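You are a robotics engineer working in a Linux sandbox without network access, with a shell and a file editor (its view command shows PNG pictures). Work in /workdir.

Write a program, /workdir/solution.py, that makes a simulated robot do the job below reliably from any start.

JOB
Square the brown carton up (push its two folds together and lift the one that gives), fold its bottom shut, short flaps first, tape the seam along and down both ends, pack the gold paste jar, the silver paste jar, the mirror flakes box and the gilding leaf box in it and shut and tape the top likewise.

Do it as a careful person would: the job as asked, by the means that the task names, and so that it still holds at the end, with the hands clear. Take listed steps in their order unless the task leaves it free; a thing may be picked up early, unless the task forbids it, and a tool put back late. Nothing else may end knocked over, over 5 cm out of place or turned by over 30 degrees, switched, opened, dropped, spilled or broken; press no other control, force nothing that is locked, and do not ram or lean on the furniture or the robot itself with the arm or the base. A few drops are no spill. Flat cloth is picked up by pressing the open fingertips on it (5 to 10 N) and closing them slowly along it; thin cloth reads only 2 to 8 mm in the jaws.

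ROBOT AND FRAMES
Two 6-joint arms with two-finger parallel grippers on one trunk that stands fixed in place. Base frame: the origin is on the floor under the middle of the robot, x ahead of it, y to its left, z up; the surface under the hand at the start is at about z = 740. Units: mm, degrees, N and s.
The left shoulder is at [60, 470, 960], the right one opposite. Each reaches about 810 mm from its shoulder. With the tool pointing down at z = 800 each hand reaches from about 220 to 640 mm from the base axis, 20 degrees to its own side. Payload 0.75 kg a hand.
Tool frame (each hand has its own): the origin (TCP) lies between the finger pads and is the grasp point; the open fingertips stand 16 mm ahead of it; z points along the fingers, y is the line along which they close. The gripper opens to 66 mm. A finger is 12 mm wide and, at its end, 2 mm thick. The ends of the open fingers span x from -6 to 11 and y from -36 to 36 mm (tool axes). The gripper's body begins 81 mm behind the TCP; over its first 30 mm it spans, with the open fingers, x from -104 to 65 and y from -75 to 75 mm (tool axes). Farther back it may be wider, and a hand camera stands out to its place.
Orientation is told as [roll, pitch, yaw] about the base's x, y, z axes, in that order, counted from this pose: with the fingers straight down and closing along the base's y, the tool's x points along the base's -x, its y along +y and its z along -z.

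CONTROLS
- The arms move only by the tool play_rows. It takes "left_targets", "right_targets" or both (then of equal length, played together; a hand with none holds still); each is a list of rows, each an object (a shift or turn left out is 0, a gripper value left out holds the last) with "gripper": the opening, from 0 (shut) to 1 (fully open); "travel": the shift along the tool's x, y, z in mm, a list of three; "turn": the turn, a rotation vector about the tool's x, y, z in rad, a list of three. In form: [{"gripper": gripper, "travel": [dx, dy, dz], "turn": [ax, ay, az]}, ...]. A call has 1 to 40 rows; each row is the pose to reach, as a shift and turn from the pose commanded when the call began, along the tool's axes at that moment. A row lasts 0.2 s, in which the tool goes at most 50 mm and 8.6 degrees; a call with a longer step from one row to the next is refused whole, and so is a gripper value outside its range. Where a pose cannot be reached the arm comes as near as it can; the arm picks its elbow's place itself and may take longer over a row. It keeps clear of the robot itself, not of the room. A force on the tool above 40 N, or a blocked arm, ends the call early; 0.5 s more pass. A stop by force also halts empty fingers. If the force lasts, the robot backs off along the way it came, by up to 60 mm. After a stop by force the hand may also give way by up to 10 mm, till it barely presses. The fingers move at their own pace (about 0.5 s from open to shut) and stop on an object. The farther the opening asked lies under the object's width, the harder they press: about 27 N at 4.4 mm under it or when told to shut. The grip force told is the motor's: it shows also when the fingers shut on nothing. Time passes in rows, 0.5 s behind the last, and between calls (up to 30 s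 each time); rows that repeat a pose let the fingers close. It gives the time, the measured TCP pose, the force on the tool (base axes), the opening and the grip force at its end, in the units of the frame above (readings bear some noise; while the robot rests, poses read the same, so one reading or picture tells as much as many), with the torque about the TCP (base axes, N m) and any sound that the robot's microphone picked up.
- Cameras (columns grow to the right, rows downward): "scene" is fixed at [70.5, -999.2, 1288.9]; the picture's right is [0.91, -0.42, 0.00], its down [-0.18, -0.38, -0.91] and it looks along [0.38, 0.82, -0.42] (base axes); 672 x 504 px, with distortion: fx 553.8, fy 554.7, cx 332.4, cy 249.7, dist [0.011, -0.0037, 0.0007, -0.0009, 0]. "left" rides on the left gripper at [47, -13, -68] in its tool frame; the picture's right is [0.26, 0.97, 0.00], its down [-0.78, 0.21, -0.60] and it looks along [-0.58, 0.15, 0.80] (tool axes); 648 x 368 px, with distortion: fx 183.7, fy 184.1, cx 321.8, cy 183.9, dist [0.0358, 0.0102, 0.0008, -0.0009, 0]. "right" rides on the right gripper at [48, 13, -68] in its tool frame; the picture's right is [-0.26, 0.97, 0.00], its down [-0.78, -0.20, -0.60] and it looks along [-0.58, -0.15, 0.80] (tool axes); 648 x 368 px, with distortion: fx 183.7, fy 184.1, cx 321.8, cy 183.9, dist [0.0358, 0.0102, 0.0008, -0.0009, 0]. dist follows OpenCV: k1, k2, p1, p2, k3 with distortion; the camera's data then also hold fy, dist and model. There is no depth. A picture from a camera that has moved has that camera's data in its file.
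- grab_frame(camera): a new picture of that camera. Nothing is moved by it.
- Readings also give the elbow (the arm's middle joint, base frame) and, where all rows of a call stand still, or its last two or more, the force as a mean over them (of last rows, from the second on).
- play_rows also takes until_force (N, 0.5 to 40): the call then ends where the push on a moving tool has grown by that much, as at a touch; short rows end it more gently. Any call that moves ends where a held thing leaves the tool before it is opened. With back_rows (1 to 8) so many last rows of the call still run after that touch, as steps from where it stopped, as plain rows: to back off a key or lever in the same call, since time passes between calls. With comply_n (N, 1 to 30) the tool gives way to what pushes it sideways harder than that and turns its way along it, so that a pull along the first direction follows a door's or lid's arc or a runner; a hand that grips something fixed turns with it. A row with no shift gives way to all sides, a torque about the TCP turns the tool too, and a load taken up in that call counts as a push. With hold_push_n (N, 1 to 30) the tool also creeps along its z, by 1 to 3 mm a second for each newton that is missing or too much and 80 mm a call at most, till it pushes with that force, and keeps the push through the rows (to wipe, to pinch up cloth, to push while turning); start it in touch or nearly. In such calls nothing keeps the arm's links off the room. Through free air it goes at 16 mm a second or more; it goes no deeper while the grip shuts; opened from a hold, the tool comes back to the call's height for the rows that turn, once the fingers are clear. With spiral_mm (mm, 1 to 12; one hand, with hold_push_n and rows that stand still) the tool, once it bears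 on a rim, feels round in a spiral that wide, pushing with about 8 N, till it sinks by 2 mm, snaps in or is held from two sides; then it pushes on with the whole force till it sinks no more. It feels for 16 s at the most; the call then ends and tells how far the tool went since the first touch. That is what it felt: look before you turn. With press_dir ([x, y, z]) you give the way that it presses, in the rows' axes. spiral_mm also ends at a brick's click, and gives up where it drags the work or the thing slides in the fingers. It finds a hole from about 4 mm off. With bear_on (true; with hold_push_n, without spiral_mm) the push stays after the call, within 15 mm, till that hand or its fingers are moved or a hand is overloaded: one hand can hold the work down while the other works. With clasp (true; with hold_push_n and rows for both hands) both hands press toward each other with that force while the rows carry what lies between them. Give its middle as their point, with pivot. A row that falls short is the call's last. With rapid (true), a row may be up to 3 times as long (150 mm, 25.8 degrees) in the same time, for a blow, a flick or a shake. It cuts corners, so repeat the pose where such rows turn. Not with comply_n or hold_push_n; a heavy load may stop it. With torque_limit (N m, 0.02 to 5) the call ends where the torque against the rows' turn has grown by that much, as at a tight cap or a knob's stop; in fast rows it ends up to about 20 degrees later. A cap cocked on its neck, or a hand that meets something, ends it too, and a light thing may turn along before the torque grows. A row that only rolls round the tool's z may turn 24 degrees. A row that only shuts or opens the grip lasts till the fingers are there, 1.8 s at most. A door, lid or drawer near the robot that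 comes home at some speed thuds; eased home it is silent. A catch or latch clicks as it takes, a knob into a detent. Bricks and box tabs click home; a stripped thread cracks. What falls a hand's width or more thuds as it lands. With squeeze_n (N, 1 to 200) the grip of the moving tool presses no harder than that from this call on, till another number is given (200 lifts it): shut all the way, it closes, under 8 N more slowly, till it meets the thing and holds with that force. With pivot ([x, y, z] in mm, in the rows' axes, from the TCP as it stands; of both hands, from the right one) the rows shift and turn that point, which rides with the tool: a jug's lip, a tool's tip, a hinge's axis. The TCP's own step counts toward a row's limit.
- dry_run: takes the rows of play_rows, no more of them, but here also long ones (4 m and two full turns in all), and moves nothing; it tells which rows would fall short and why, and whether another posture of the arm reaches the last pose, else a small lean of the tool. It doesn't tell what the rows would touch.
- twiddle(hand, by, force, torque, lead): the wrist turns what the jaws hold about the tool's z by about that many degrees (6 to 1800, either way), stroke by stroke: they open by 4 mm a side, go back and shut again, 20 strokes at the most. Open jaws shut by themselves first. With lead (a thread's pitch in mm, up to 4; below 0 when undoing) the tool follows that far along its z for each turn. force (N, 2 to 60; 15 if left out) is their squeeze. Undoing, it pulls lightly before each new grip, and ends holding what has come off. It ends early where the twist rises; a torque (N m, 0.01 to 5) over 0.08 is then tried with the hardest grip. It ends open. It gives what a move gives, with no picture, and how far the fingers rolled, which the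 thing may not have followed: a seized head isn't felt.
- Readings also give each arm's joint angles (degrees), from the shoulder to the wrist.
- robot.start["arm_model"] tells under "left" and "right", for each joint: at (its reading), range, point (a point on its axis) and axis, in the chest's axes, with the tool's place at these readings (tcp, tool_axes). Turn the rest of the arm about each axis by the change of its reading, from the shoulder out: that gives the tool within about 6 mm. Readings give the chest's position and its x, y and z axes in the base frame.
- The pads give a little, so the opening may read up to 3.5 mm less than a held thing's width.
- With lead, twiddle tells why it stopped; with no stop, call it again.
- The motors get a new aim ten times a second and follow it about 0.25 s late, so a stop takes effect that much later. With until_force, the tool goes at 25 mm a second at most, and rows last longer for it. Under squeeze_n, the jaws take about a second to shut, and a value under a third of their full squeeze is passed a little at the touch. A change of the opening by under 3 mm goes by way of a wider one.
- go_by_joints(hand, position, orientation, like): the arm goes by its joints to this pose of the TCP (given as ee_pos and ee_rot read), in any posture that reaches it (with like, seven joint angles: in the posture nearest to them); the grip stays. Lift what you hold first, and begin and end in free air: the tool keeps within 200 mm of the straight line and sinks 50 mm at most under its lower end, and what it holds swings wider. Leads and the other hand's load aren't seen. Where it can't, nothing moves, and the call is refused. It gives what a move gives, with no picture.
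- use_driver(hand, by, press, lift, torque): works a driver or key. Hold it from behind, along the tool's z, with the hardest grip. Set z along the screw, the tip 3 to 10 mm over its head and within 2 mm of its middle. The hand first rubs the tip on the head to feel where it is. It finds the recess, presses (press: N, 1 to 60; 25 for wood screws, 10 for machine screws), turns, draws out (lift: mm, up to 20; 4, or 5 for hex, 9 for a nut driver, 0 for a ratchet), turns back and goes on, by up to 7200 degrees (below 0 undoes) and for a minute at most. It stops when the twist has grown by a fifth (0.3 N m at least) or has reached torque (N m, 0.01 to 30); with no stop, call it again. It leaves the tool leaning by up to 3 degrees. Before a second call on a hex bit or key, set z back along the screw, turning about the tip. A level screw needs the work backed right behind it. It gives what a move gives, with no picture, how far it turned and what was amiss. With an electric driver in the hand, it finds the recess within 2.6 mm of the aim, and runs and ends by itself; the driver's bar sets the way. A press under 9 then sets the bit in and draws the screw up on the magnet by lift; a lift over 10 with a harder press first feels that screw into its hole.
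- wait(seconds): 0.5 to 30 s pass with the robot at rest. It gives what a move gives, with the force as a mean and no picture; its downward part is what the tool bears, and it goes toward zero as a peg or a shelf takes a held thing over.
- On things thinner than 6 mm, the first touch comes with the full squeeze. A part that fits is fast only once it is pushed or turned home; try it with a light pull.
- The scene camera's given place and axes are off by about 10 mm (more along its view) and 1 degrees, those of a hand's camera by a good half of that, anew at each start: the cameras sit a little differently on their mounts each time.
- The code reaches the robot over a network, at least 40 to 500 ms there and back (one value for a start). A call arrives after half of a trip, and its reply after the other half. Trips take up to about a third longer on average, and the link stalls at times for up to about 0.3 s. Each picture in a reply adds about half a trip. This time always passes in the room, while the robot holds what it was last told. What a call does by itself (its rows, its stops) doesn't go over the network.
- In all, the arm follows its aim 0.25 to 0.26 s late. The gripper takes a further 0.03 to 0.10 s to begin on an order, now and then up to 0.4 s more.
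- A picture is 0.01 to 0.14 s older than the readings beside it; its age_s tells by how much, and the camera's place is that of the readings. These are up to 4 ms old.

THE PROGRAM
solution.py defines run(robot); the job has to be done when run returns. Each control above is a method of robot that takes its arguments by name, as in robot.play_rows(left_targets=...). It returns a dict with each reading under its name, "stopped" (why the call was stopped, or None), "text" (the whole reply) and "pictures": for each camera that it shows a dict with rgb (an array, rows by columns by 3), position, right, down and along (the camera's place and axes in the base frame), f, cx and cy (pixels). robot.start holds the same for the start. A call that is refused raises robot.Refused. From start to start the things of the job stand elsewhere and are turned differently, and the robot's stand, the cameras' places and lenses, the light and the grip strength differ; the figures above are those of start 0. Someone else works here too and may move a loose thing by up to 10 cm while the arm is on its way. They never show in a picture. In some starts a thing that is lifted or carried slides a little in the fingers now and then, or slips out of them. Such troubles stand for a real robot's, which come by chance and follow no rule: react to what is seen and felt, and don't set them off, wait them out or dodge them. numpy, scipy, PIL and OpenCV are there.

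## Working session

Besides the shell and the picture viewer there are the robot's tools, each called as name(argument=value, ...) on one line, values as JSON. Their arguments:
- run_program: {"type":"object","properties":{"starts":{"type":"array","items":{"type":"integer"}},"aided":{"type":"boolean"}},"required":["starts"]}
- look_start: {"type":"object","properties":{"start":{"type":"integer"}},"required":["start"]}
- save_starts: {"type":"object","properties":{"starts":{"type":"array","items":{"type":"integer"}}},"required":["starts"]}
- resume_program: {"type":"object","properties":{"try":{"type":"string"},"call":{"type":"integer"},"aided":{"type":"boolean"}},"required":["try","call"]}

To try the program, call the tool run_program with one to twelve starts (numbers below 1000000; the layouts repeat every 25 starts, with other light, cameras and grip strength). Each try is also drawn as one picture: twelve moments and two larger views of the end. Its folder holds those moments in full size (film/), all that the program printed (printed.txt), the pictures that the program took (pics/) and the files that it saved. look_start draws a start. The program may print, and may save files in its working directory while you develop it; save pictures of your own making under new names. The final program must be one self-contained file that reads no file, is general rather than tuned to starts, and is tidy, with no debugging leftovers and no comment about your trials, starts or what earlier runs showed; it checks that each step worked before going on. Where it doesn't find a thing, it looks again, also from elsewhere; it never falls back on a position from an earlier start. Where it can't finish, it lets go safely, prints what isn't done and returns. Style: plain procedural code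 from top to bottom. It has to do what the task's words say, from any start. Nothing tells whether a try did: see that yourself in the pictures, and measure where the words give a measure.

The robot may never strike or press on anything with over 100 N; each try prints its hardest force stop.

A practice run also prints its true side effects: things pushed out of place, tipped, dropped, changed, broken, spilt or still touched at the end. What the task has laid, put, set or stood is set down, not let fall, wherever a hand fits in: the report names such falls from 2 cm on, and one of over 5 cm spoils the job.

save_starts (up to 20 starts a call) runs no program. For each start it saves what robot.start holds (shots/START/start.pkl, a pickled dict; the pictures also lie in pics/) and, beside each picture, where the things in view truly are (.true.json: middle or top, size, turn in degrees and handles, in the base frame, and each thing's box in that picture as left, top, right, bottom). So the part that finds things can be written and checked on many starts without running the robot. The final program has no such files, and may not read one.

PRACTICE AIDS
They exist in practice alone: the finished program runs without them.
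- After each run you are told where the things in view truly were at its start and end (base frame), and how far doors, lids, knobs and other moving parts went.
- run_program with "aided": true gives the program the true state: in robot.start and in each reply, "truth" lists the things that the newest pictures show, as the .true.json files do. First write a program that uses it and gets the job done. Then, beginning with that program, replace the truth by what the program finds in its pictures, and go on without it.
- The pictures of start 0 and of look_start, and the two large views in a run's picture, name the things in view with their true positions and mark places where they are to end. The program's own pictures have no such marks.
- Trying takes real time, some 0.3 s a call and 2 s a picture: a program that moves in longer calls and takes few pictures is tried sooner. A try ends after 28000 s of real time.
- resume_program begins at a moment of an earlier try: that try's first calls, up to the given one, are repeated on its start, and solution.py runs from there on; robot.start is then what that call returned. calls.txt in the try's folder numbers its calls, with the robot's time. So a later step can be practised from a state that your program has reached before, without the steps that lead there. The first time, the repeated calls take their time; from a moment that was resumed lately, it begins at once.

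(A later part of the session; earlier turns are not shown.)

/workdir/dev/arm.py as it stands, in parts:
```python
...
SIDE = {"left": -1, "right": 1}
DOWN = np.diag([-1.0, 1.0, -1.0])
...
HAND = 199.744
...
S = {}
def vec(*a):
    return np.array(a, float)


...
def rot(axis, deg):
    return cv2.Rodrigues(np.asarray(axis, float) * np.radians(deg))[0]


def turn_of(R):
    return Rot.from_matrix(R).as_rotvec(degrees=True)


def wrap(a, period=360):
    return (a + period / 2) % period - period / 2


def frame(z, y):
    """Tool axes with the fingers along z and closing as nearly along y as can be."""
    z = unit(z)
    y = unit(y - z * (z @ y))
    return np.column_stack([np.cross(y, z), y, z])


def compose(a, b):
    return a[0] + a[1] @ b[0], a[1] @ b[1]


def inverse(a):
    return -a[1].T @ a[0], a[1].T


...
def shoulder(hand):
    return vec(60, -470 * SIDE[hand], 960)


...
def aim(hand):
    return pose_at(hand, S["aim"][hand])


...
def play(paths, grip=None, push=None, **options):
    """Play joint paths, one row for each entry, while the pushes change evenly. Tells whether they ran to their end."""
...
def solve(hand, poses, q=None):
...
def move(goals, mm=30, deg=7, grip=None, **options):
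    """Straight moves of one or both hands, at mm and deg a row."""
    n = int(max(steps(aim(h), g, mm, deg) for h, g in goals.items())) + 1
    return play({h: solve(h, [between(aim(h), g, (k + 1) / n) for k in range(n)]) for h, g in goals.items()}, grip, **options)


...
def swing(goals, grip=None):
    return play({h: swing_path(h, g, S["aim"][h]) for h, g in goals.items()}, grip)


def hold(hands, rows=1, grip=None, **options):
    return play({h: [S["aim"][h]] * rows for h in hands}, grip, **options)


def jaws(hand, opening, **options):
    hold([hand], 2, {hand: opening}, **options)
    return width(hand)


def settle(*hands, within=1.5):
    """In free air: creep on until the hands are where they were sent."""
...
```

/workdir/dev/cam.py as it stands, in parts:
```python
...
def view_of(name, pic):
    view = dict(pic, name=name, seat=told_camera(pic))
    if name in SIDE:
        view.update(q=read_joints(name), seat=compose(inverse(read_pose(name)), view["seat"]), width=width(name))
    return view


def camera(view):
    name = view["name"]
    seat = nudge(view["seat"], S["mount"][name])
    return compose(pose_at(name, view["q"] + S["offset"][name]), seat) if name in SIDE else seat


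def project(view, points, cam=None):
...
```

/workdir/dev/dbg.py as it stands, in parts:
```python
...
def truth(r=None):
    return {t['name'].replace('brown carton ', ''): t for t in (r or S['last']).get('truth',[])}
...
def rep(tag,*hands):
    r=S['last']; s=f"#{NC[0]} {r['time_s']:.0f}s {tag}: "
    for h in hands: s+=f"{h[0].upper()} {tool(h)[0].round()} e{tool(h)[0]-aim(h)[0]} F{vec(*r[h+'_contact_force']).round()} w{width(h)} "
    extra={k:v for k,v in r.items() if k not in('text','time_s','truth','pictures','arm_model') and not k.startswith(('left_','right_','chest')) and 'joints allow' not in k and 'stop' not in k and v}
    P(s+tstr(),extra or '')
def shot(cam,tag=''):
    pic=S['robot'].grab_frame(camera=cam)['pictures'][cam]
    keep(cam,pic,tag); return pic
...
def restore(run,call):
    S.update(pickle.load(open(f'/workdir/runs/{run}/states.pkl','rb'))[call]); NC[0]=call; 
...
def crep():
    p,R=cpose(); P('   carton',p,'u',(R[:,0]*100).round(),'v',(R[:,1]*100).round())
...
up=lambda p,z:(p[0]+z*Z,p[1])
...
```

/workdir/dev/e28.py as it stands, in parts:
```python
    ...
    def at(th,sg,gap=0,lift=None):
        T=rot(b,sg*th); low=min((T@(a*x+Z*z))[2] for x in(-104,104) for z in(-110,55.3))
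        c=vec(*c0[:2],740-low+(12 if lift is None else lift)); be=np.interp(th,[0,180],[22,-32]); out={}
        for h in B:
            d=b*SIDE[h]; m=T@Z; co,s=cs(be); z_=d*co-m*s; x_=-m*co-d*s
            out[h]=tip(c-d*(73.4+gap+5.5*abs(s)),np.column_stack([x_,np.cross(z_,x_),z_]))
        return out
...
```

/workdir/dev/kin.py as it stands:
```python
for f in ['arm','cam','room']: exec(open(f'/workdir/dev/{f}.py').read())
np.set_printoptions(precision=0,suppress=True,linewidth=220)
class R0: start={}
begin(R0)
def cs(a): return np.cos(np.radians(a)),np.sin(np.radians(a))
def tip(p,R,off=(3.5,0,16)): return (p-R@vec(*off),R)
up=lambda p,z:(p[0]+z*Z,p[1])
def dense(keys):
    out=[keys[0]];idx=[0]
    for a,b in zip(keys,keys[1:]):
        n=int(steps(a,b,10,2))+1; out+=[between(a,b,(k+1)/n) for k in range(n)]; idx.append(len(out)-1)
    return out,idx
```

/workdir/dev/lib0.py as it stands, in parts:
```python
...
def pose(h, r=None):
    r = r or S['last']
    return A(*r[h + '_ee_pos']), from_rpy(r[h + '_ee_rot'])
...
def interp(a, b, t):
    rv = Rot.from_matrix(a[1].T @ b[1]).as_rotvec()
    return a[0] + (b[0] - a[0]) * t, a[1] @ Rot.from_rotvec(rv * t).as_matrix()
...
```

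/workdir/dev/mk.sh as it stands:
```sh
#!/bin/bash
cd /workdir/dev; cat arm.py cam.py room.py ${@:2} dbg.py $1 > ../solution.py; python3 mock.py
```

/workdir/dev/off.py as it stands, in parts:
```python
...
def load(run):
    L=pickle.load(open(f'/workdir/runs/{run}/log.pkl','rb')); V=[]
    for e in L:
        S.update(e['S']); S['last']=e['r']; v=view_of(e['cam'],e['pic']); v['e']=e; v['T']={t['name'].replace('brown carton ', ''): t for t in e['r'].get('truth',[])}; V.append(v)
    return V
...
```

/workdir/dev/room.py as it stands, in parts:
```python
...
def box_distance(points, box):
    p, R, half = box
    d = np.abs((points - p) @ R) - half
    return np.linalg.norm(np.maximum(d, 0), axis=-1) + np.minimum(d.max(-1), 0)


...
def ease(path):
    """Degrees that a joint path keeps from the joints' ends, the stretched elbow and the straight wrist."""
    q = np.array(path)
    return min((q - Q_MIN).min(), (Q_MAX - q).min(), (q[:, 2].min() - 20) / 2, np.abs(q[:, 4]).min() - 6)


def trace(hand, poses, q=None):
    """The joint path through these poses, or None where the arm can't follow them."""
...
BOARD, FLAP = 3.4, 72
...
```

View /workdir/runs/037_start7/film.png

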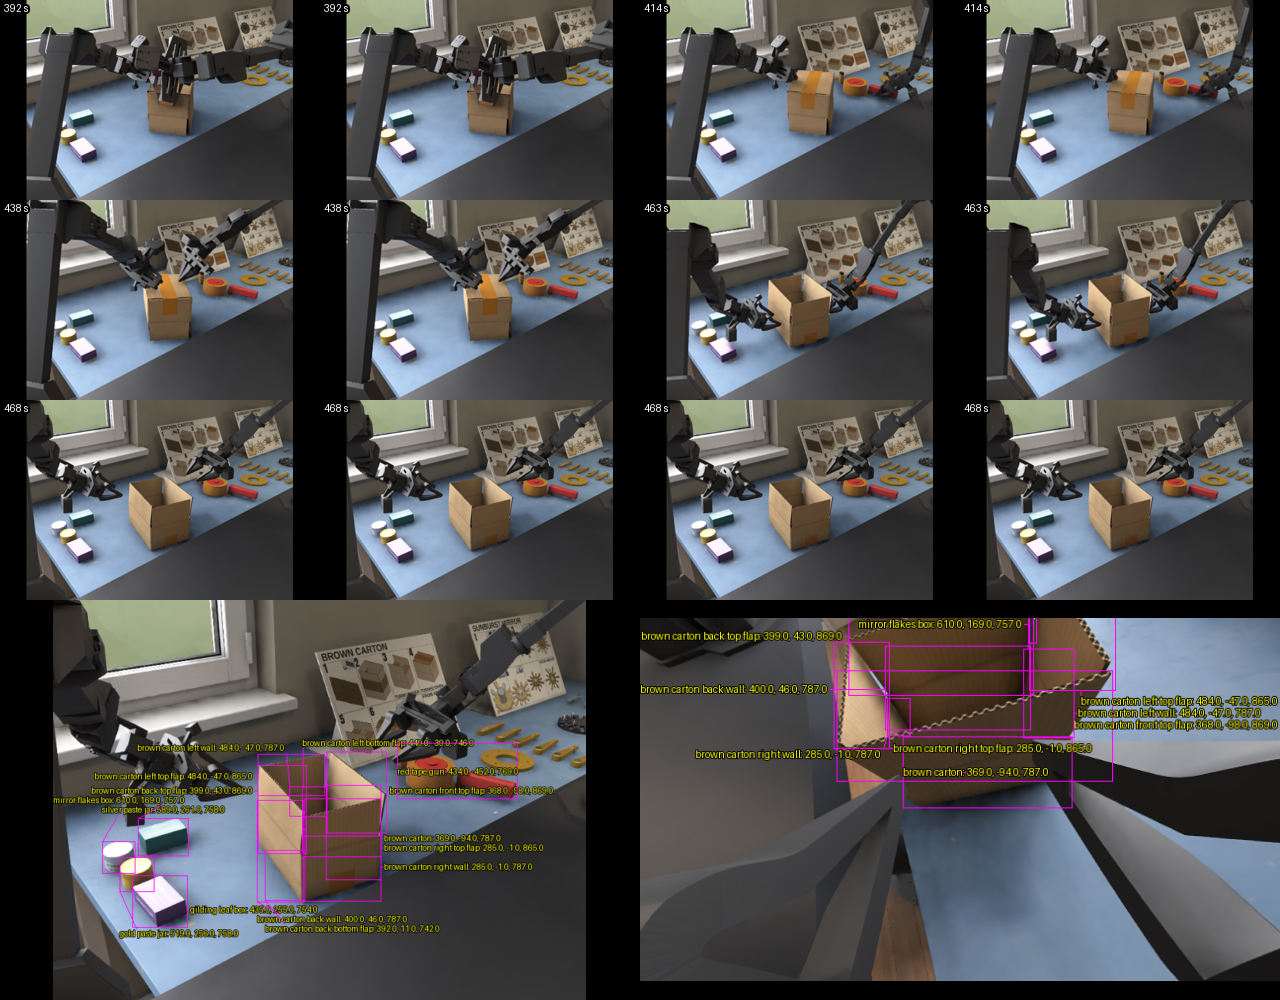

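```bash
cd /workdir; python3 dev/lay.py; python3 -c "
import json,glob
for f in sorted(glob.glob('shots/7/pics/*scene*.true.json')):
    d=json.load(open(f))
    for t in d['things']: print({k:v for k,v in t.items() if k not in ('box',)})
    print([k for k in d])
" | cut -c1-330
```

```text
{'name': 'brown carton', 'centre': [355.0, -29.0, 742.0], 'size': [200.0, 91.0, 4.0], 'yaw': -97.0, 'tilt': 0, 'foot_top_z': [740.0, 743.0]}
{'name': 'gold paste jar', 'centre': [338.0, 167.0, 758.0], 'size': [52.0, 52.0, 36.0], 'yaw': 19.0, 'tilt': 0, 'foot_top_z': [740.0, 776.0]}
{'name': 'brown carton inside', 'top': [315.0, -24.0, 813.0], 'size': [188.0, 128.0], 'yaw': -97.0}
{'name': 'silver paste jar', 'centre': [446.0, 137.0, 758.0], 'size': [52.0, 52.0, 36.0], 'yaw': -123.0, 'tilt': 0, 'foot_top_z': [740.0, 776.0]}
{'name': 'mirror flakes box', 'centre': [610.0, 169.0, 757.0], 'size': [80.0, 46.0, 34.0], 'yaw': 85.0, 'tilt': 0, 'foot_top_z': [740.0, 774.0]}
{'name': 'gilding leaf box', 'centre': [431.0, 245.0, 754.0], 'size': [85.0, 50.0, 28.0], 'yaw': -179.0, 'tilt': 0, 'foot_top_z': [740.0, 768.0]}
{'name': 'brown carton left wall', 'centre': [358.0, 1.0, 748.0], 'moves': 'turns', 'axis': [-0.99, 0.12, 0.0], 'pivot': [350.0, -68.0, 749.0], 'now': 2.0, 'shut_open': [90.0, 0.0]}
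{'name': 'brown carton left bottom flap', 'centre': [281.0, 10.0, 748.0], 'handles': [[251.0, -9.0, 749.0]], 'moves': 'turns', 'axis': [-0.12, -0.99, 0.03], 'pivot': [317.0, 6.0, 748.0], 'now': 0.0, 'shut_open': [90.0, 0.0]}
{'name': 'brown carton front bottom flap', 'centre': [274.0, -19.0, 742.0], 'handles': [[250.0, 16.0, 742.0]], 'moves': 'turns', 'axis': [0.12, 0.99, 0.0], 'pivot': [309.0, -23.0, 742.0], 'now': 0.0, 'shut_open': [90.0, 0.0]}
{'name': 'brown carton left top flap', 'centre': [435.0, -8.0, 748.0], 'handles': [[462.0, -11.0, 748.0]], 'moves': 'turns', 'axis': [0.12, 0.99, -0.03], 'pivot': [400.0, -3.0, 748.0], 'now': 0.0, 'shut_open': [90.0, 0.0]}
{'name': 'brown carton front top flap', 'centre': [435.0, -38.0, 742.0], 'handles': [[462.0, -41.0, 742.0]], 'moves': 'turns', 'axis': [-0.12, -0.99, 0.0], 'pivot': [400.0, -34.0, 742.0], 'now': 0.0, 'shut_open': [90.0, 0.0]}
{'name': 'brown carton back wall', 'centre': [338.0, -167.0, 751.0], 'moves': 'turns', 'axis': [-0.99, 0.12, 0.0], 'pivot': [326.0, -267.0, 749.0], 'now': 178.0, 'shut_open': [90.0, 0.0]}
{'name': 'brown carton back bottom flap', 'centre': [257.0, -158.0, 751.0], 'handles': [[227.0, -187.0, 751.0]], 'moves': 'turns', 'axis': [-0.12, -0.99, 0.0], 'pivot': [293.0, -162.0, 751.0], 'now': 0.0, 'shut_open': [90.0, 0.0]}
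{'name': 'brown carton back top flap', 'centre': [419.0, -177.0, 751.0], 'handles': [[446.0, -180.0, 751.0]], 'moves': 'turns', 'axis': [0.12, 0.99, 0.0], 'pivot': [384.0, -173.0, 751.0], 'now': 0.0, 'shut_open': [90.0, 0.0]}
['time_s', 'things']
```

View /workdir/v/a.png

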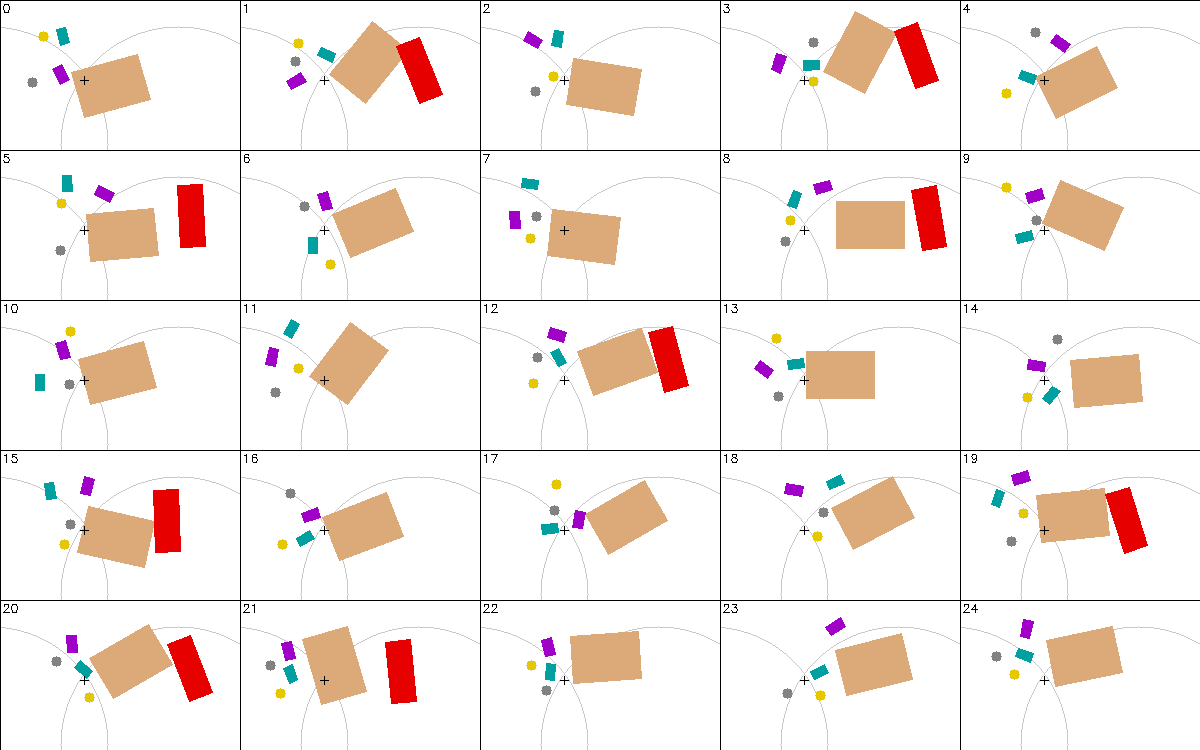

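```bash
cd /workdir
cat dev/off.py dev/a8.py; cat > dev/a13.py <<'E'
exec(open('/workdir/dev/kin.py').read())
import pickle
ims=[]
for n in (0,7,3,10,19,12):
    st=pickle.load(open(f'/workdir/shots/{n}/start.pkl','rb')); S['last']=st; v=view_of('scene',st['pictures']['scene']); im=(255*(v['rgb'][...,::-1]/255.)**.7).astype(np.uint8).copy(); print(n,camera(v)[0])
    for x,z,col in((150,833,(0,0,255)),(190,833,(0,255,0)),(190,740,(255,0,0))):
        for p in project(v,np.array([[x,y,z] for y in range(-600,601,50)])): cv2.circle(im,tuple(map(int,p)),2,col,-1)
    ims.append(cv2.resize(im,None,fx=.65,fy=.65,interpolation=cv2.INTER_AREA))
cv2.imwrite('/workdir/v/a.png',np.vstack([np.hstack(ims[:3]),np.hstack(ims[3:])]))
E
python3 dev/a13.py
```

```text
import pickle,glob,sys
for f in ['arm','cam']: exec(open(f'/workdir/dev/{f}.py').read())
np.set_printoptions(precision=1,suppress=True,linewidth=220)
def load(run):
    L=pickle.load(open(f'/workdir/runs/{run}/log.pkl','rb')); V=[]
    for e in L:
        S.update(e['S']); S['last']=e['r']; v=view_of(e['cam'],e['pic']); v['e']=e; v['T']={t['name'].replace('brown carton ', ''): t for t in e['r'].get('truth',[])}; V.append(v)
    return V
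def rectify(v,F,xs,ys,z,k):
    gx,gy=np.meshgrid(np.arange(*xs,1/k),np.arange(ys[1],ys[0],-1/k))
    uv=project(v,np.stack([gx,gy,0*gx+z],-1)@F[1].T+F[0]).astype(np.float32)
    im=cv2.remap(v['rgb'][...,::-1],uv[...,0],uv[...,1],cv2.INTER_CUBIC); o=im.copy()
    for x in range(xs[0],xs[1],20): cv2.line(o,(int((x-xs[0])*k),0),(int((x-xs[0])*k),9999),(0,255,0),1); cv2.putText(im,str(x),(int((x-xs[0])*k)+2,12),0,.4,(255,255,255))
    for y in range(ys[0],ys[1],20): cv2.line(o,(0,int((ys[1]-y)*k)),(9999,int((ys[1]-y)*k)),(0,255,0),1); cv2.putText(im,str(y),(2,int((ys[1]-y)*k)-2),0,.4,(255,255,255))
    return cv2.addWeighted(im,.75,o,.25,0)
src=open('/workdir/dev/a6.py').read().split("for run in sorted")[0]; exec(src)
sig=dict(off=[1,1,1,3,3,3],mount=[6]*3+[.7]*3,sag=[1e-4,.3,.3,1,1,1],bl=[.5]*6,base=[5]*3+[1]*3,gain=[2]*6,tilt=[1,1],shift=[5]*3)
for keys in (['base'],):
 keys=['off','mount']+keys; print()
 for run in sorted({d['run'] for d in D}):
  for h in SIDE:
    G=[d for d in D if d['run']==run and len(d['P'])>70 and d['med']<.6 and d['h']==h]
    for g in G:
        S['last']=g['r']; g['mt']=compose(inverse(read_pose(h)),cam_of(g['pic'])); g['qq']=read_joints(h); g['tau']=weight_torque(h,g['qq']); Pl=g['Pl']
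        g['P2']=g['P']+g['N']*(3.4*(np.abs(np.abs(Pl[:,1])-110.5)<.01)+2*(np.abs(Pl[:,1])==115)-.3*(Pl[:,0]==238.5))[:,None]
        g['ln']=np.clip((g['qc']+DROOP*g['tau']-g['qq'])/(STICK+STICK_LOAD*abs(g['tau'])),-1,1)
    sg=np.concatenate([sig[k] for k in keys])
    def un(x):
        o={k:np.zeros(len(v)) for k,v in sig.items()}; i=0
        for k in keys: o[k]=x[i:i+len(sig[k])]; i+=len(sig[k])
        return o
    def res(x):
        out=[]; o=un(x); s0=shoulder(h); Rb=rot(o['base'][3:],1)
        for g in G:
            t=compose((s0-Rb@s0+o['base'][:3],Rb),fk(h,g['qq']+o['off']+o['sag']*g['tau']+o['bl']*g['ln']+o['gain']*(g['qq']-vec(25,25,90,40,70,0))/100))
            out.append(((project(g['pic'],compose(t,nudge(g['mt'],o['mount'])),g['P2'])-g['m'])*g['n']).sum(1))
        return np.concatenate(out+[x/sg*.7])
    x,C=gn(res,np.zeros(len(sg)),npri=len(sg)); o=un(x)
    print(run[14:],h,'%.3f'%np.median(np.abs(res(x))),*[f'{k}{o[k]}' for k in keys[2:]])
    Rb=rot(o['base'][3:],1); s0=shoulder(h); out[int(run[14:]),h]=(o['off'],o['mount'],(s0-Rb@s0+o['base'][:3],Rb))
pickle.dump(out,open('v/cals.pkl','wb'))
0 [  70. -999. 1289.]
7 [-255.  494. 1297.]
3 [ -259. -1339.  1338.]
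10 [  164. -1127.  1278.]
19 [   30. -1103.  1245.]
12 [-243.  374. 1288.]
```

View /workdir/v/a.png

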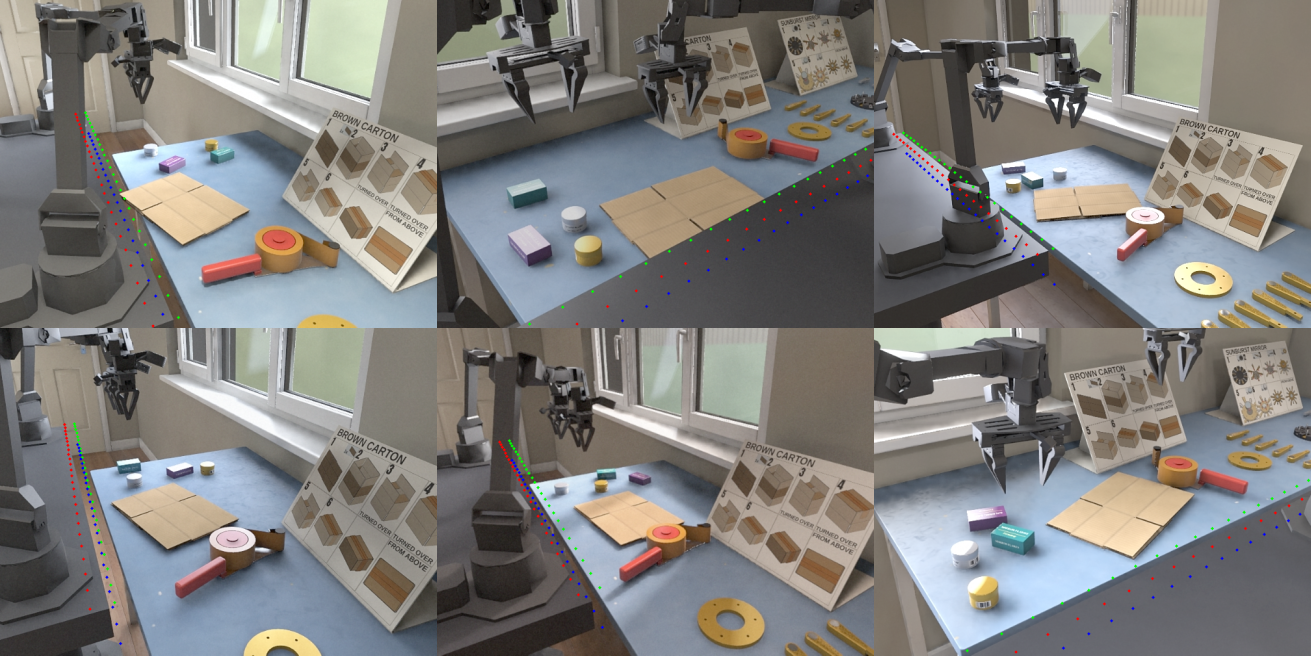

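```bash
cd /workdir; cat > dev/p2.py <<'E'
exec(open('/workdir/dev/kin.py').read())
import pickle
S['gun']=pickle.load(open('/workdir/runs/035_start7/states.pkl','rb'))[170]['gun']
c,s=cs(39); g0=tip(vec(-56,-17,-24),frame(vec(s,0,-c),-Y)); d=compose(g0,S['gun']); print('gun shift',d[0],turn_of(d[1]))
STAND=(vec(-120,0,733),np.eye(3),vec(300,2000,100))
def gun_pose(o,a,x,z,psi):
    c,s=cs(psi); xg=-a*c+Z*s; zg=np.cross(a,Z); R=np.column_stack([xg,np.cross(zg,xg),zg]); return (o+a*x+z*Z-R@vec(141.5,-51,0),R)
def gun_at(o,a,x,z,psi,slop=0):
    return compose(gun_pose(o,a,x,z,psi),inverse(compose(S['gun'],(vec(-56,-17,0)-rot(Z,slop)@vec(-56,-17,0),rot(Z,slop)))))
K=[(135,-55,-106,0),(112,-55,-106,6),(112,-3,-106,6),(100,11,-106,6),(-85,11,-106,6),(-98,11,-140,6),(-122,8,-140,-3),(-126,-5,-141,-3),(-113,-45,-143,-6),(-115,-41,-128,-6),(-140,-41,-125,-3)]
def reach(h,ps): return max(np.linalg.norm(p-HAND*R[:,2]-shoulder(h)) for p,R in ps)
for top in (905.3,836.2):
  for yaw in (0,-15,-30,-45):
    s=''
    for W in ((365,0),(385,0),(385,-30),(385,30)):
        o,F=vec(*W,top),rot(Z,yaw); ps,_=dense([gun_at(o,F[:,0],*k) for k in K]); q=trace('right',ps)
        gp=np.array([compose(gun_pose(o,F[:,0],*k[:3]),(vec(x,y,z),np.eye(3)))[0] for k in K for x,y in((141,-63),(100,-55),(70,-48),(36,-46),(-150,-28)) for z in(-28,28)])
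        s+=f"| {reach('right',ps):.0f} "+(f"e{ease(q):.0f} q4 {np.min(q,0)[3]:.0f}..{np.max(q,0)[3]:.0f} q5 {np.min(q,0)[4]:.0f} " if q else '---')+f" gun{box_distance(gp,STAND).min():.0f} "
    print(top,yaw,s)
E
python3 dev/p2.py
```

```text
gun shift [ 1. -0. -9.] [-2.  8.  1.]
905.3 0 | 587 e10 q4 -88..28 q5 37  gun43 | 599 e4 q4 -90..28 q5 35  gun60 | 582 e12 q4 -91..30 q5 34  gun60 | 617 --- gun60 
905.3 -15 | 562 e18 q4 -76..17 q5 44  gun41 | 574 e14 q4 -77..18 q5 47  gun58 | 556 e19 q4 -79..20 q5 45  gun58 | 592 e8 q4 -75..15 q5 50  gun58 
905.3 -30 | 596 e6 q4 -69..-0 q5 40  gun48 | 594 e7 q4 -69..1 q5 41  gun66 | 566 e17 q4 -71..4 q5 39  gun66 | 622 --- gun66 
905.3 -45 | 686 --- gun64 | 685 --- gun83 | 656 --- gun83 | 713 --- gun83 
836.2 0 | 555 e19 q4 -98..32 q5 26  gun17 | 568 e16 q4 -101..32 q5 25  gun28 | 550 e17 q4 -102..35 q5 23  gun28 | 587 e10 q4 -99..29 q5 27  gun28 
836.2 -15 | 527 e25 q4 -81..21 q5 33  gun16 | 539 e23 q4 -83..22 q5 35  gun28 | 521 e26 q4 -84..26 q5 33  gun28 | 559 e18 q4 -81..18 q5 37  gun28 
836.2 -30 | 578 e13 q4 -71..-0 q5 28  gun26 | 575 e14 q4 -71..2 q5 29  gun34 | 546 e21 q4 -73..6 q5 27  gun34 | 604 e-0 q4 -69..-1 q5 32  gun34 
836.2 -45 | 671 --- gun38 | 669 --- gun54 | 640 --- gun54 | 699 --- gun54 
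```

```bash
cd /workdir; cat > dev/hm.py <<'E'
exec(open('/workdir/dev/kin.py').read())
import itertools
from scipy.optimize import differential_evolution
STAND=(vec(-120,0,733),np.eye(3),vec(300,2000,100))
def hboxes(h,op=0):
    I=np.eye(3); B=[(vec(0,0,-85),I,vec(22,75,13)),(vec(44,13*SIDE[h],-82),I,vec(21,11,11)),(vec(-90,0,-113),I,vec(25,21,21)),(vec(-45,0,-125),I,vec(25,21,12)),(vec(0,0,-160),I,vec(34,34,62))]
    return B+[(vec(0,s*(op/2+14),-58),I,vec(28,14,14)) for s in(-1,1)]
def edges(b,step=14):
    p,R,hf=b; out=[]
    for k in range(3):
        for s,t in itertools.product((-1,1),repeat=2):
            for x in np.linspace(-1,1,int(2*hf[k]/step)+2): out.append(np.roll([x,s,t],k)*hf)
    return p+np.unique(out,axis=0)@R.T
HP={}
def hpoints(h,op=0):
    if (h,op) not in HP: HP[h,op]=np.vstack([edges(b) for b in hboxes(h,op)])
    return HP[h,op]
def clear(h,pose,boxes,op=0):
    P=pose[0]+hpoints(h,op)@pose[1].T
    return min(box_distance(P,b).min() for b in boxes)
def gap(a,b,opa=0,opb=0):
    return min(clear('left',a,[compose(b,x[:2])+x[2:] for x in hboxes('right',opb)],opa),clear('right',b,[compose(a,x[:2])+x[2:] for x in hboxes('left',opa)],opb))
def reach(h,ps): return max(np.linalg.norm(p-HAND*R[:,2]-shoulder(h)) for p,R in ps)
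def slant(F,toward,lean,heading):
    return F@rot(rot(Z,toward)[:,1],lean)@rot(Z,heading)@DOWN
def longs(o,F,angs):
    out=[]
    for s,ang in zip((1,-1),angs):
        R=F@rot(X,s*ang); out.append((o+F@vec(0,70*s,0)+R@vec(0,20*s,26),R,vec(97,20,46)))
    return out
E
cat > dev/p3.py <<'E'
exec(open('/workdir/dev/hm.py').read())
for top,splay,mx in((902,0,130),(833,-25,118)):
  for yaw in(-15,-25):
    o,F=vec(380,-15,top),rot(Z,yaw); L=longs(o,F,(splay,splay))
    def poses(x):
        out={}
        for h,p in zip(SIDE,(x[:4],x[4:])):
            R=F@rot(vec(p[0],p[1],0),1)@rot(Z,p[2])@DOWN; d=F[:,0]*SIDE[h]; out[h]=[]
            for ang,g in((0,25),(60,5),(90,5),(mx,8)):
                c,s=cs(ang); out[h].append(tip(o+100*d-3.9*Z+40*(Z*c-d*s)+g*(d*c+Z*s)+F[:,1]*p[3],R))
        return out
    def parts(x):
        P=poses(x); return [min(clear(h,p,L) for p in P[h][2:]) for h in SIDE]+[min(gap(a,b) for a,b in list(zip(*P.values()))[2:])/1.5]+[(600-reach(h,P[h]))/1.5 for h in SIDE]
    r=differential_evolution(lambda x:-min(parts(x)),[(-40,40),(-45,45),(-90,90),(-45,45)]*2,maxiter=40,popsize=8,seed=1,polish=False)
    print(top,yaw,r.x,np.array(parts(r.x)))
E
time python3 dev/p3.py
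```

```text
902 -15 [  2. -41.  70.  13.  27. -18.  70.  44.] [17. 16. 21. 96. 26.]
902 -25 [ -5. -37. -64.  -9.  22.  -6.  67.  37.] [ 19.  15.  18. 104.  17.]
833 -15 [-12. -42. -36. -26.  30.  -8.  61.  43.] [ 30.  33.  33. 106.  31.]
833 -25 [-18. -44.  33. -35.  24.  -2.  70.  35.] [ 31.  32.  32. 133.  32.]
real	0m23.565s
user	0m23.696s
sys	0m0.056s
```

```bash
cd /workdir/dev; sed -i 's/^STAND = .*/STAND = (vec(-120, 0, 733), np.eye(3), vec(300, 2000, 100))/' room.py; cat > e29.py <<'E'
B=BOTH=('left','right')
FINGERS=np.array([(x*(5.5+22.5*t)-3.5*t,y*(2+26*t),-61*t) for t in np.linspace(0,1,31) for x in(-1,1) for y in(-1,1)])
def slant(F,a,b,heading): return F@rot(vec(a,b,0),1)@rot(Z,heading)@DOWN
def on_flap(hinge,out,R,angle,r,gap=0):
    c,s=cs(angle); along,normal=Z*c-out*s,out*c+Z*s; pts=FINGERS@R.T
    return tip(hinge+r*along+(BOARD+gap-(pts@normal)[pts@along+r<=FLAP].min())*normal,R)
def sweep(f,hands,a0,a1,step=7,**k):
    play({h:solve(h,[f(h,x) for x in np.linspace(a0,a1,int(abs(a1-a0)/step)+2)[1:]]) for h in hands},**k); rep(f'{f.__name__}{a1}',*hands[:1])
def wait(t): S['last']=S['robot'].wait(seconds=t)
def splay(o,F):
    def spl(h,ang):
        out=-F[:,1]*SIDE[h]; c,s=cs(ang)
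        return tip(o+70*out+48*(Z*c+out*s),slant(F,15*SIDE[h],0,0),(3.5,33*SIDE[h],16))
    swing({h:up(spl(h,-25),60) for h in B},{h:1 for h in B}); move({h:spl(h,-25) for h in B},mm=15)
    sweep(spl,B,-25,100); wait(2); sweep(spl,B,100,40,12); move({h:up(aim(h),110) for h in B}); rep('splayed'); crep()
def pack(o,F,n,u,w,lp,lg,push,h='left'):
    t=truth()[n]; c=vec(*t['centre']); hgt=t['size'][2]; wd=t['size'][1]; az=np.degrees(np.arctan2(*(c-shoulder(h))[1::-1]))
    if 'box' in n: az+=wrap(t['yaw']-az,180)
    R=slant(rot(Z,az),0,-lg,0); G=tip(vec(*c[:2],740+hgt-16),R)
    swing({h:up(G,200)},{h:1}); move({h:up(G,35)}); settle(h); move({h:G},mm=10); jaws(h,0); move({h:up(G,200)}); rep('lifted',h)
    R=slant(F,lp*SIDE[h],0,90*SIDE[h]); at=lambda u,z:{h:tip(vec(*o[:2],z)+F@vec(u,w*SIDE[h],0),R)}
    z=747+hgt-16
    swing(at(0,z+185)); settle(h); move(at(0,z+25),mm=20); settle(h); move(at(u,z+8),mm=8); move(at(u,z),mm=3); rep('set',h); jaws(h,(wd+12)/66); it=lambda:P('    ',n,(vec(*truth()[n]['centre'])-o)@F,truth()[n]['tilt'],truth()[n]['yaw']) if n in truth() else 0
    it()
    if push:
        sg=np.sign(u); move(at(u,z+28),mm=12); move(at(-18*sg,z+28),mm=15,grip={h:0}); move(at(-18*sg,z),mm=12); move(at(18*sg,z),mm=6); it(); move(at(3*sg,z))
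        for op in(.6,.8,1): jaws(h,op)
        rep('pushed',h); it(); jaws(h,.5)
    move(at(0 if push else u,z+30)); move(at(0,z+185)); crep()
def experiment():
    restore('037_start7',205); o,F=vec(384.6,-24,832.8),rot(Z,-13)
    move({h:up(aim(h),40) for h in B}); splay(o,F)
    move({'right':(aim('right')[0]+vec(0,-120,30),aim('right')[1])}); shot('scene')
    pack(o,F,'gold paste jar',-19,-22,0,10,1); pack(o,F,'silver paste jar',-19,36,18,18,1); shot('scene')
    pack(o,F,'mirror flakes box',19,15,14,35,1); pack(o,F,'gilding leaf box',0,15,14,14,0); shot('left'); shot('scene')
E
./mk.sh e29.py
```

```text
EXC

    return play({h: swing_path(h, g, S["aim"][h]) for h, g in goals.items()}, grip)
                    ~~~~~~~~~~^^^^^^^^^^^^^^^^^^^
  File "/workdir/solution.py", line 240, in swing_path
    raise Trouble(f"the {hand} hand can't reach {np.round(goal[0])}")
Trouble: the left hand can't reach [389.  -6. 968.]

real 0 calls 219
```

```bash
cd /workdir/dev; python3 - <<'E'
s=open('e29.py').read()
s=s.replace("R=slant(F,lp*SIDE[h],0,90*SIDE[h]); at=lambda u,z:{h:tip(vec(*o[:2],z)+F@vec(u,w*SIDE[h],0),R)}","at=lambda u,z:{h:tip(vec(*o[:2],z)+F@vec(u,w*SIDE[h]*(z<900),0),slant(F,(lp if z<900 else 18)*SIDE[h],0,90*SIDE[h]))}").replace('z+185','z+165').replace('up(G,200)','up(G,175)').replace('-19,36,18,18','-19,36,18,22')
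open('e29.py','w').write(s)
E
./mk.sh e29.py
```

```text
EXC

    return play({h: swing_path(h, g, S["aim"][h]) for h, g in goals.items()}, grip)
                    ~~~~~~~~~~^^^^^^^^^^^^^^^^^^^
  File "/workdir/solution.py", line 240, in swing_path
    raise Trouble(f"the {hand} hand can't reach {np.round(goal[0])}")
Trouble: the left hand can't reach [611. 175. 948.]

real 0 calls 257
```

```bash
cd /workdir/dev; python3 - <<'E'
s=open('e29.py').read()
s=s.replace("up(G,175)","(G[0]+vec(-50,20,160),G[1])").replace('19,15,14,35,1','19,15,14,38,1')
open('e29.py','w').write(s)
E
./mk.sh e29.py
```

```text
EXC
rip, **options)
                    ~~~~~^^^^^^^^^^^^^^^^^^^^^^^^^^^^^^^^^^^^^^^^^^^^^^^^^^^^^^^^
  File "/workdir/solution.py", line 225, in solve
    raise Trouble(f"the {hand} hand can't reach {np.round(pose[0])} {q}")
Trouble: the left hand can't reach [611. 176. 782.] [ 17.5  68.4  36.6  39.3  71.1 -89.7]

real 0 calls 259
```

```bash
cd /workdir/dev; python3 - <<'E'
s=open('e29.py').read()
s=s.replace("R=slant(rot(Z,az),0,-lg,0)","R=slant(rot(Z,az),18*('mirror' in n),-lg,0)").replace('19,15,14,38,1','19,15,14,25,1')
open('e29.py','w').write(s)
E
./mk.sh e29.py
```

```text
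mock ok
```

resume_program(try="037_start7", call=205, aided=true)

```text
start 7: the program ran to its end; ended at 617 s after 98 calls; force stops 0; side effects: none; picture: runs/038_start7/film.png
truly, at the start (base frame, mm): brown carton middle [355.0, -29.0, 742.0], turned -97.0 degrees; gold paste jar middle [338.0, 167.0, 758.0], turned 19.0 degrees; brown carton inside top [315.0, -24.0, 813.0], turned -97.0 degrees; silver paste jar middle [446.0, 137.0, 758.0], turned -123.0 degrees; mirror flakes box middle [610.0, 169.0, 757.0], turned 85.0 degrees; gilding leaf box middle [431.0, 245.0, 754.0], turned -179.0 degrees; brown carton left wall middle [358.0, 1.0, 748.0], turned to 2.0 degrees (shut 90.0, open 0.0); brown carton left bottom flap middle [281.0, 10.0, 748.0], turned to 0.0 degrees (shut 90.0, open 0.0); brown carton front bottom flap middle [274.0, -19.0, 742.0], turned to 0.0 degrees (shut 90.0, open 0.0); brown carton left top flap middle [435.0, -8.0, 748.0], turned to 0.0 degrees (shut 90.0, open 0.0); brown carton front top flap middle [435.0, -38.0, 742.0], turned to 0.0 degrees (shut 90.0, open 0.0); brown carton back wall middle [338.0, -167.0, 751.0], turned to 178.0 degrees (shut 90.0, open 0.0); brown carton back bottom flap middle [257.0, -158.0, 751.0], turned to 0.0 degrees (shut 90.0, open 0.0); brown carton back top flap middle [419.0, -177.0, 751.0], turned to 0.0 degrees (shut 90.0, open 0.0)
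truly, at the end (base frame, mm): brown carton middle [400.0, -100.0, 787.0], turned 169.0 degrees; gold paste jar middle [355.0, 7.0, 765.0], turned -56.0 degrees; silver paste jar middle [334.0, -58.0, 765.0], turned -175.0 degrees; mirror flakes box middle [417.0, -48.0, 760.0], turned 80.0 degrees; gilding leaf box middle [384.0, -35.0, 795.0], turned 77.0 degrees; brown carton right top flap middle [308.0, -10.0, 865.0], turned to -7.0 degrees (shut 90.0, open 0.0); brown carton back top flap middle [430.0, 70.0, 855.0], turned to -52.6 degrees (shut 90.0, open 0.0); brown carton front top flap middle [394.0, -128.0, 854.0], turned to -54.3 degrees (shut 90.0, open 0.0); brown carton left top flap middle [512.0, -48.0, 865.0], turned to -0.0 degrees (shut 90.0, open 0.0); brown carton right wall middle [312.0, -10.0, 787.0], turned to 89.3 degrees (shut 90.0, open 0.0); brown carton back wall middle [425.0, 42.0, 787.0], turned to 90.7 degrees (shut 90.0, open 0.0); brown carton right bottom flap middle [347.0, -16.0, 745.0], turned to 89.7 degrees (shut 90.0, open 0.0); brown carton back bottom flap middle [418.0, 7.0, 742.0], turned to 90.0 degrees (shut 90.0, open 0.0); brown carton front bottom flap middle [406.0, -65.0, 742.0], turned to 90.0 degrees (shut 90.0, open 0.0); brown carton left wall middle [512.0, -48.0, 787.0], turned to 89.3 degrees (shut 90.0, open 0.0); brown carton left bottom flap middle [477.0, -41.0, 745.0], turned to 89.7 degrees (shut 90.0, open 0.0)
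truly, parts that move: brown carton left wall turns from 90 (shut) to 0 (open) degrees: 2 at the start, 2 to 89.3 on the way, 89.3 at the end; brown carton left bottom flap turns from 90 (shut) to 0 (open) degrees: 0 at the start, 0 to 89.9 on the way, 89.7 at the end; brown carton front bottom flap turns from 90 (shut) to 0 (open) degrees: 0 at the start, 0 to 90.2 on the way, 90 at the end; brown carton left top flap turns from 90 (shut) to 0 (open) degrees: 0 at the start, 0 to 0 on the way, -0 at the end; brown carton front top flap turns from 90 (shut) to 0 (open) degrees: 0 at the start, -99.5 to 0 on the way, -54.3 at the end; brown carton back wall turns from 90 (shut) to 0 (open) degrees: 178 at the start, 90.7 to 178 on the way, 90.7 at the end; brown carton back bottom flap turns from 90 (shut) to 0 (open) degrees: 0 at the start, 0 to 90.2 on the way, 90 at the end; brown carton back top flap turns from 90 (shut) to 0 (open) degrees: 0 at the start, -96.7 to 6.1 on the way, -52.6 at the end
```

```bash
cd /workdir; cut -c1-200 runs/038_start7/out.txt | sed 's/B:[^ ]* //'
```

```text
#209 479s spl100: L [422. 122. 836.] e[-0.6 -2.5  4.6] F[-0. -1.  8.] w65.9 ton[368, -94, 787] y168 t90 wall 89.3 T:l0,r-0,f-98,b-96  
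#211 484s spl40: L [419. 109. 876.] e[ 0.5  0.3 -0.7] F[-1.  1. -4.] w65.9 ton[368, -94, 787] y168 t90 wall 89.3 T:l0,r-0,f-55,b-53  
#212 485s splayed: ton[368, -94, 787] y168 t90 wall 89.3 T:l0,r-0,f-55,b-53  
   carton [381.8 -23.5 787.3] u [-98.  20.  -0.] v [ -0.  -0. 100.]
#221 496s lifted: L [471. 276. 936.] e[ 1.5  0.  -0.7] F[ 2.  1. -4.] w50.4 ton[368, -94, 787] y168 t90 wall 89.3 T:l0,r-0,f-55,b-53  
#226 506s set: L [370.  -2. 785.] e[-0.1 -0.3  2.3] F[-7.  8.  4.] w50.4 ton[368, -94, 787] y168 t90 wall 89.3 T:l0,r-0,f-55,b-53  
     gold paste jar [-16.6  24.9 -68.8] 5 -57.0
     gold paste jar [-45.8  22.3 -67.8] 0 -57.0
#235 517s pushed: L [388.  -6. 784.] e[ 2.1 -1.   0.9] F[-2.  2.  1.] w65.9 ton[368, -94, 787] y168 t90 wall 89.3 T:l0,r-0,f-55,b-53  
     gold paste jar [-67.6  23.4 -67.8] 0 -56.0
   carton [381.5 -23.5 787.3] u [-98.  20.  -0.] v [ -0.   0. 100.]
#244 533s lifted: L [536. 281. 934.] e[-0.9 -1.4 -1.7] F[ 5. -3. -3.] w50.4 ton[368, -94, 787] y168 t90 wall 89.3 T:l0,r-0,f-55,b-53  
#249 543s set: L [357. -54. 784.] e[-1.6 -0.7  1.1] F[-4.  5.  4.] w50.4 ton[368, -94, 787] y168 t90 wall 89.3 T:l0,r-0,f-55,b-53  
     silver paste jar [-18.4 -34.  -68.8] 6 155.0
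     silver paste jar [-45.9 -35.2 -67.8] 0 153.0
#258 554s pushed: L [375. -58. 785.] e[ 1.2 -1.5  2. ] F[-8. 11.  1.] w65.9 ton[368, -94, 787] y168 t90 wall 89.3 T:l0,r-0,f-55,b-53  
     silver paste jar [-68.4 -35.3 -67.8] 0 153.0
   carton [381.5 -23.5 787.3] u [-98.  20.  -0.] v [ -0.   0. 100.]
#268 567s lifted: L [557. 193. 932.] e[ 1.7 -0.  -1. ] F[ 9. -3. -2.] w48.6 ton[368, -94, 787] y168 t90 wall 89.3 T:l0,r-0,f-55,b-53  
#272 574s set: L [398. -45. 783.] e[-1.5 -2.7  1.4] F[-7.  7.  4.] w48.2 ton[377, -99, 787] y167 t90 wall 89.3 T:l0,r-0,f-54,b-53  
     mirror flakes box [ 14.1 -19.3 -71.8] 0 74.0
     mirror flakes box [ 45.9 -19.2 -71.8] 1 78.0
#281 585s pushed: L [386. -43. 797.] e[ 1.7 -4.  15.7] F[  8. -10.   4.] w64.4 ton[413, -111, 787] y168 t90 wall 89.3 T:l0,r-20,f-54,b-53  
     mirror flakes box [ 60.4 -24.  -64.8] 23 78.0
   carton [417.  -35.4 787.3] u [-98.  19.  -0.] v [ -0.  -0. 100.]
#290 600s lifted: L [387. 276. 928.] e[ 2.2  0.6 -0.6] F[-0.  1. -4.] w48.2 ton[404, -106, 787] y169 t90 wall 89.3 T:l0,r-7,f-54,b-53  
#298 612s set: L [387. -45. 805.] e[ 5.9 -6.8 29.3] F[ 1.  4. 28.] w50.0 ton[404, -106, 787] y169 t90 wall 89.3 T:l0,r-7,f-54,b-53  
     gilding leaf box [  9.3 -16.3 -37.8] 7 76.0
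   carton [412.3 -29.  787.3] u [-98.  19.  -0.] v [ -0.   0. 100.]
real 145 calls 303
```

```bash
cd /workdir/dev; python3 - <<'E'
s=open('e29.py').read()
s=s[:s.index('def experiment')]
s=s.replace("move(at(u,z+8),mm=8); move(at(u,z),mm=3)","move(at(u,z+22),mm=8); move(at(u,z),mm=5)")
s=s.replace("    t=truth()[n]; c=","    t=truth()[n] if lg else dict(centre=[1,1,1],size=[80,46,34],yaw=0); c=").replace("    swing({h:(G[0]+vec(-50","    if lg: swing({h:(G[0]+vec(-50")
s+='''
def shut(o,F,splayed,deep):
    a,b=F[:,0],F[:,1]
    def long(h,ang,r=50,gap=0,u=0): return on_flap(o-b*SIDE[h]*70+u*a,-b*SIDE[h],slant(F,45*SIDE[h],-10,90*SIDE[h]),ang,r,gap)
    RS={'left':slant(F,2,-38,70),'right':slant(F,24,-8,70)}
    def short(h,ang,r=42,gap=0): return on_flap(o+a*SIDE[h]*100-3.9*Z+b*(13 if h=='left' else 40),a*SIDE[h],RS[h],ang,r,gap)
    if splayed:
        swing({h:up(long(h,-60,45,20),90) for h in B},{h:0 for h in B}); move({h:long(h,-60,45,8) for h in B}); rep('near')
        sweep(long,B,-60,-30); sweep(long,B,-30,15); sweep(long,B,15,-30,12); crep(); move({h:up(aim(h),70) for h in B})
    swing({h:up(short(h,-8,45,8),50) for h in B},{h:0 for h in B}); move({h:short(h,-8,42,4) for h in B},mm=15)
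    sweep(short,B,-8,60); sweep(short,B,60,deep); wait(20); rep('held',*B); sweep(short,B,deep,55,12); move({h:up(aim(h),65) for h in B}); crep()
    h='right'; swing({h:up(long(h,-25,62,10,35),50)}); move({h:long(h,-25,62,6,35)})
    hd=lambda z:{'left':tip(o+b*25+(z-3.9)*Z,slant(F,-8,0,90))}
    swing(hd(45),{'left':1}); settle('left'); move(hd(-6),mm=4); rep('holder','left'); crep()
    def one(h,ang): return long(h,ang,np.interp(ang,[-15,55],[62,48]),0,35)
    sweep(one,[h],-25,15); sweep(one,[h],15,55); crep()
    move(hd(30),mm=12); move(hd(95)); rep('left away'); move({h:long(h,70,48,0,20)},mm=8)
    h='left'; swing({h:up(long(h,-25,62,10,-20),50)},{h:0}); move({h:long(h,-25,62,6,-20)})
    def two(h,ang): return long(h,ang,np.interp(ang,[-15,55],[62,48]),0,20*SIDE[h])
    sweep(two,[h],-25,15); sweep(two,[h],15,70); sweep(two,B,70,90); hold(B,3,push={h:-5*Z for h in B}); wait(6); rep('pressed',*B); hold(B,2,push={h:0*Z for h in B}); sweep(two,B,90,30,12); crep()
def experiment():
    restore('038_start7',268); o,F=vec(381.5,-23.5,832.8),rot(Z,-12)
    pack(o,F,'mirror flakes box',19,15,14,0,1); pack(o,F,'gilding leaf box',0,15,14,14,0); shot('left')
    move({'left':(aim('left')[0]+vec(0,120,30),aim('left')[1])})
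    shut(o,F,1,118); shot('scene')
'''
open('e30.py','w').write(s)
E
./mk.sh e30.py
```

```text
mock ok
```

resume_program(try="038_start7", call=268, aided=true)

```text
start 7: the program ran to its end; ended at 710 s after 69 calls; force stops 0; side effects: none; picture: runs/039_start7/film.png
truly, at the start (base frame, mm): brown carton middle [355.0, -29.0, 742.0], turned -97.0 degrees; gold paste jar middle [338.0, 167.0, 758.0], turned 19.0 degrees; brown carton inside top [315.0, -24.0, 813.0], turned -97.0 degrees; silver paste jar middle [446.0, 137.0, 758.0], turned -123.0 degrees; mirror flakes box middle [610.0, 169.0, 757.0], turned 85.0 degrees; gilding leaf box middle [431.0, 245.0, 754.0], turned -179.0 degrees; brown carton left wall middle [358.0, 1.0, 748.0], turned to 2.0 degrees (shut 90.0, open 0.0); brown carton left bottom flap middle [281.0, 10.0, 748.0], turned to 0.0 degrees (shut 90.0, open 0.0); brown carton front bottom flap middle [274.0, -19.0, 742.0], turned to 0.0 degrees (shut 90.0, open 0.0); brown carton left top flap middle [435.0, -8.0, 748.0], turned to 0.0 degrees (shut 90.0, open 0.0); brown carton front top flap middle [435.0, -38.0, 742.0], turned to 0.0 degrees (shut 90.0, open 0.0); brown carton back wall middle [338.0, -167.0, 751.0], turned to 178.0 degrees (shut 90.0, open 0.0); brown carton back bottom flap middle [257.0, -158.0, 751.0], turned to 0.0 degrees (shut 90.0, open 0.0); brown carton back top flap middle [419.0, -177.0, 751.0], turned to 0.0 degrees (shut 90.0, open 0.0)
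truly, at the end (base frame, mm): brown carton middle [390.0, -164.0, 787.0], turned 153.0 degrees; gold paste jar middle [375.0, -48.0, 765.0], turned -72.0 degrees; brown carton inside top [423.0, -100.0, 748.0], turned 153.0 degrees; silver paste jar middle [346.0, -100.0, 765.0], turned 138.0 degrees; mirror flakes box middle [472.0, -148.0, 764.0], turned 55.0 degrees; gilding leaf box middle [415.0, -113.0, 757.0], turned 62.0 degrees; brown carton right top flap middle [331.0, -53.0, 865.0], turned to 0.1 degrees (shut 90.0, open 0.0); brown carton back top flap middle [469.0, -6.0, 847.0], turned to -67.6 degrees (shut 90.0, open 0.0); brown carton front top flap middle [376.0, -190.0, 853.0], turned to -56.5 degrees (shut 90.0, open 0.0); brown carton right wall middle [331.0, -53.0, 787.0], turned to 89.3 degrees (shut 90.0, open 0.0); brown carton back wall middle [454.0, -35.0, 787.0], turned to 90.7 degrees (shut 90.0, open 0.0); brown carton left top flap middle [512.0, -146.0, 865.0], turned to 0.3 degrees (shut 90.0, open 0.0); brown carton right bottom flap middle [363.0, -69.0, 745.0], turned to 89.7 degrees (shut 90.0, open 0.0); brown carton back bottom flap middle [438.0, -67.0, 742.0], turned to 90.0 degrees (shut 90.0, open 0.0); brown carton front bottom flap middle [406.0, -132.0, 742.0], turned to 90.0 degrees (shut 90.0, open 0.0); brown carton left wall middle [512.0, -146.0, 787.0], turned to 89.3 degrees (shut 90.0, open 0.0)
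truly, parts that move: brown carton left wall turns from 90 (shut) to 0 (open) degrees: 2 at the start, 2 to 89.3 on the way, 89.3 at the end; brown carton left bottom flap turns from 90 (shut) to 0 (open) degrees: 0 at the start, 0 to 89.8 on the way, 89.7 at the end; brown carton front bottom flap turns from 90 (shut) to 0 (open) degrees: 0 at the start, 0 to 90 on the way, 90 at the end; brown carton left top flap turns from 90 (shut) to 0 (open) degrees: 0 at the start, 0 to 0.3 on the way, 0.3 at the end; brown carton front top flap turns from 90 (shut) to 0 (open) degrees: 0 at the start, -105.6 to 0 on the way, -56.5 at the end; brown carton back wall turns from 90 (shut) to 0 (open) degrees: 178 at the start, 90.7 to 178 on the way, 90.7 at the end; brown carton back bottom flap turns from 90 (shut) to 0 (open) degrees: 0 at the start, 0 to 90.1 on the way, 90 at the end; brown carton back top flap turns from 90 (shut) to 0 (open) degrees: 0 at the start, -114 to 6 on the way, -67.6 at the end
```

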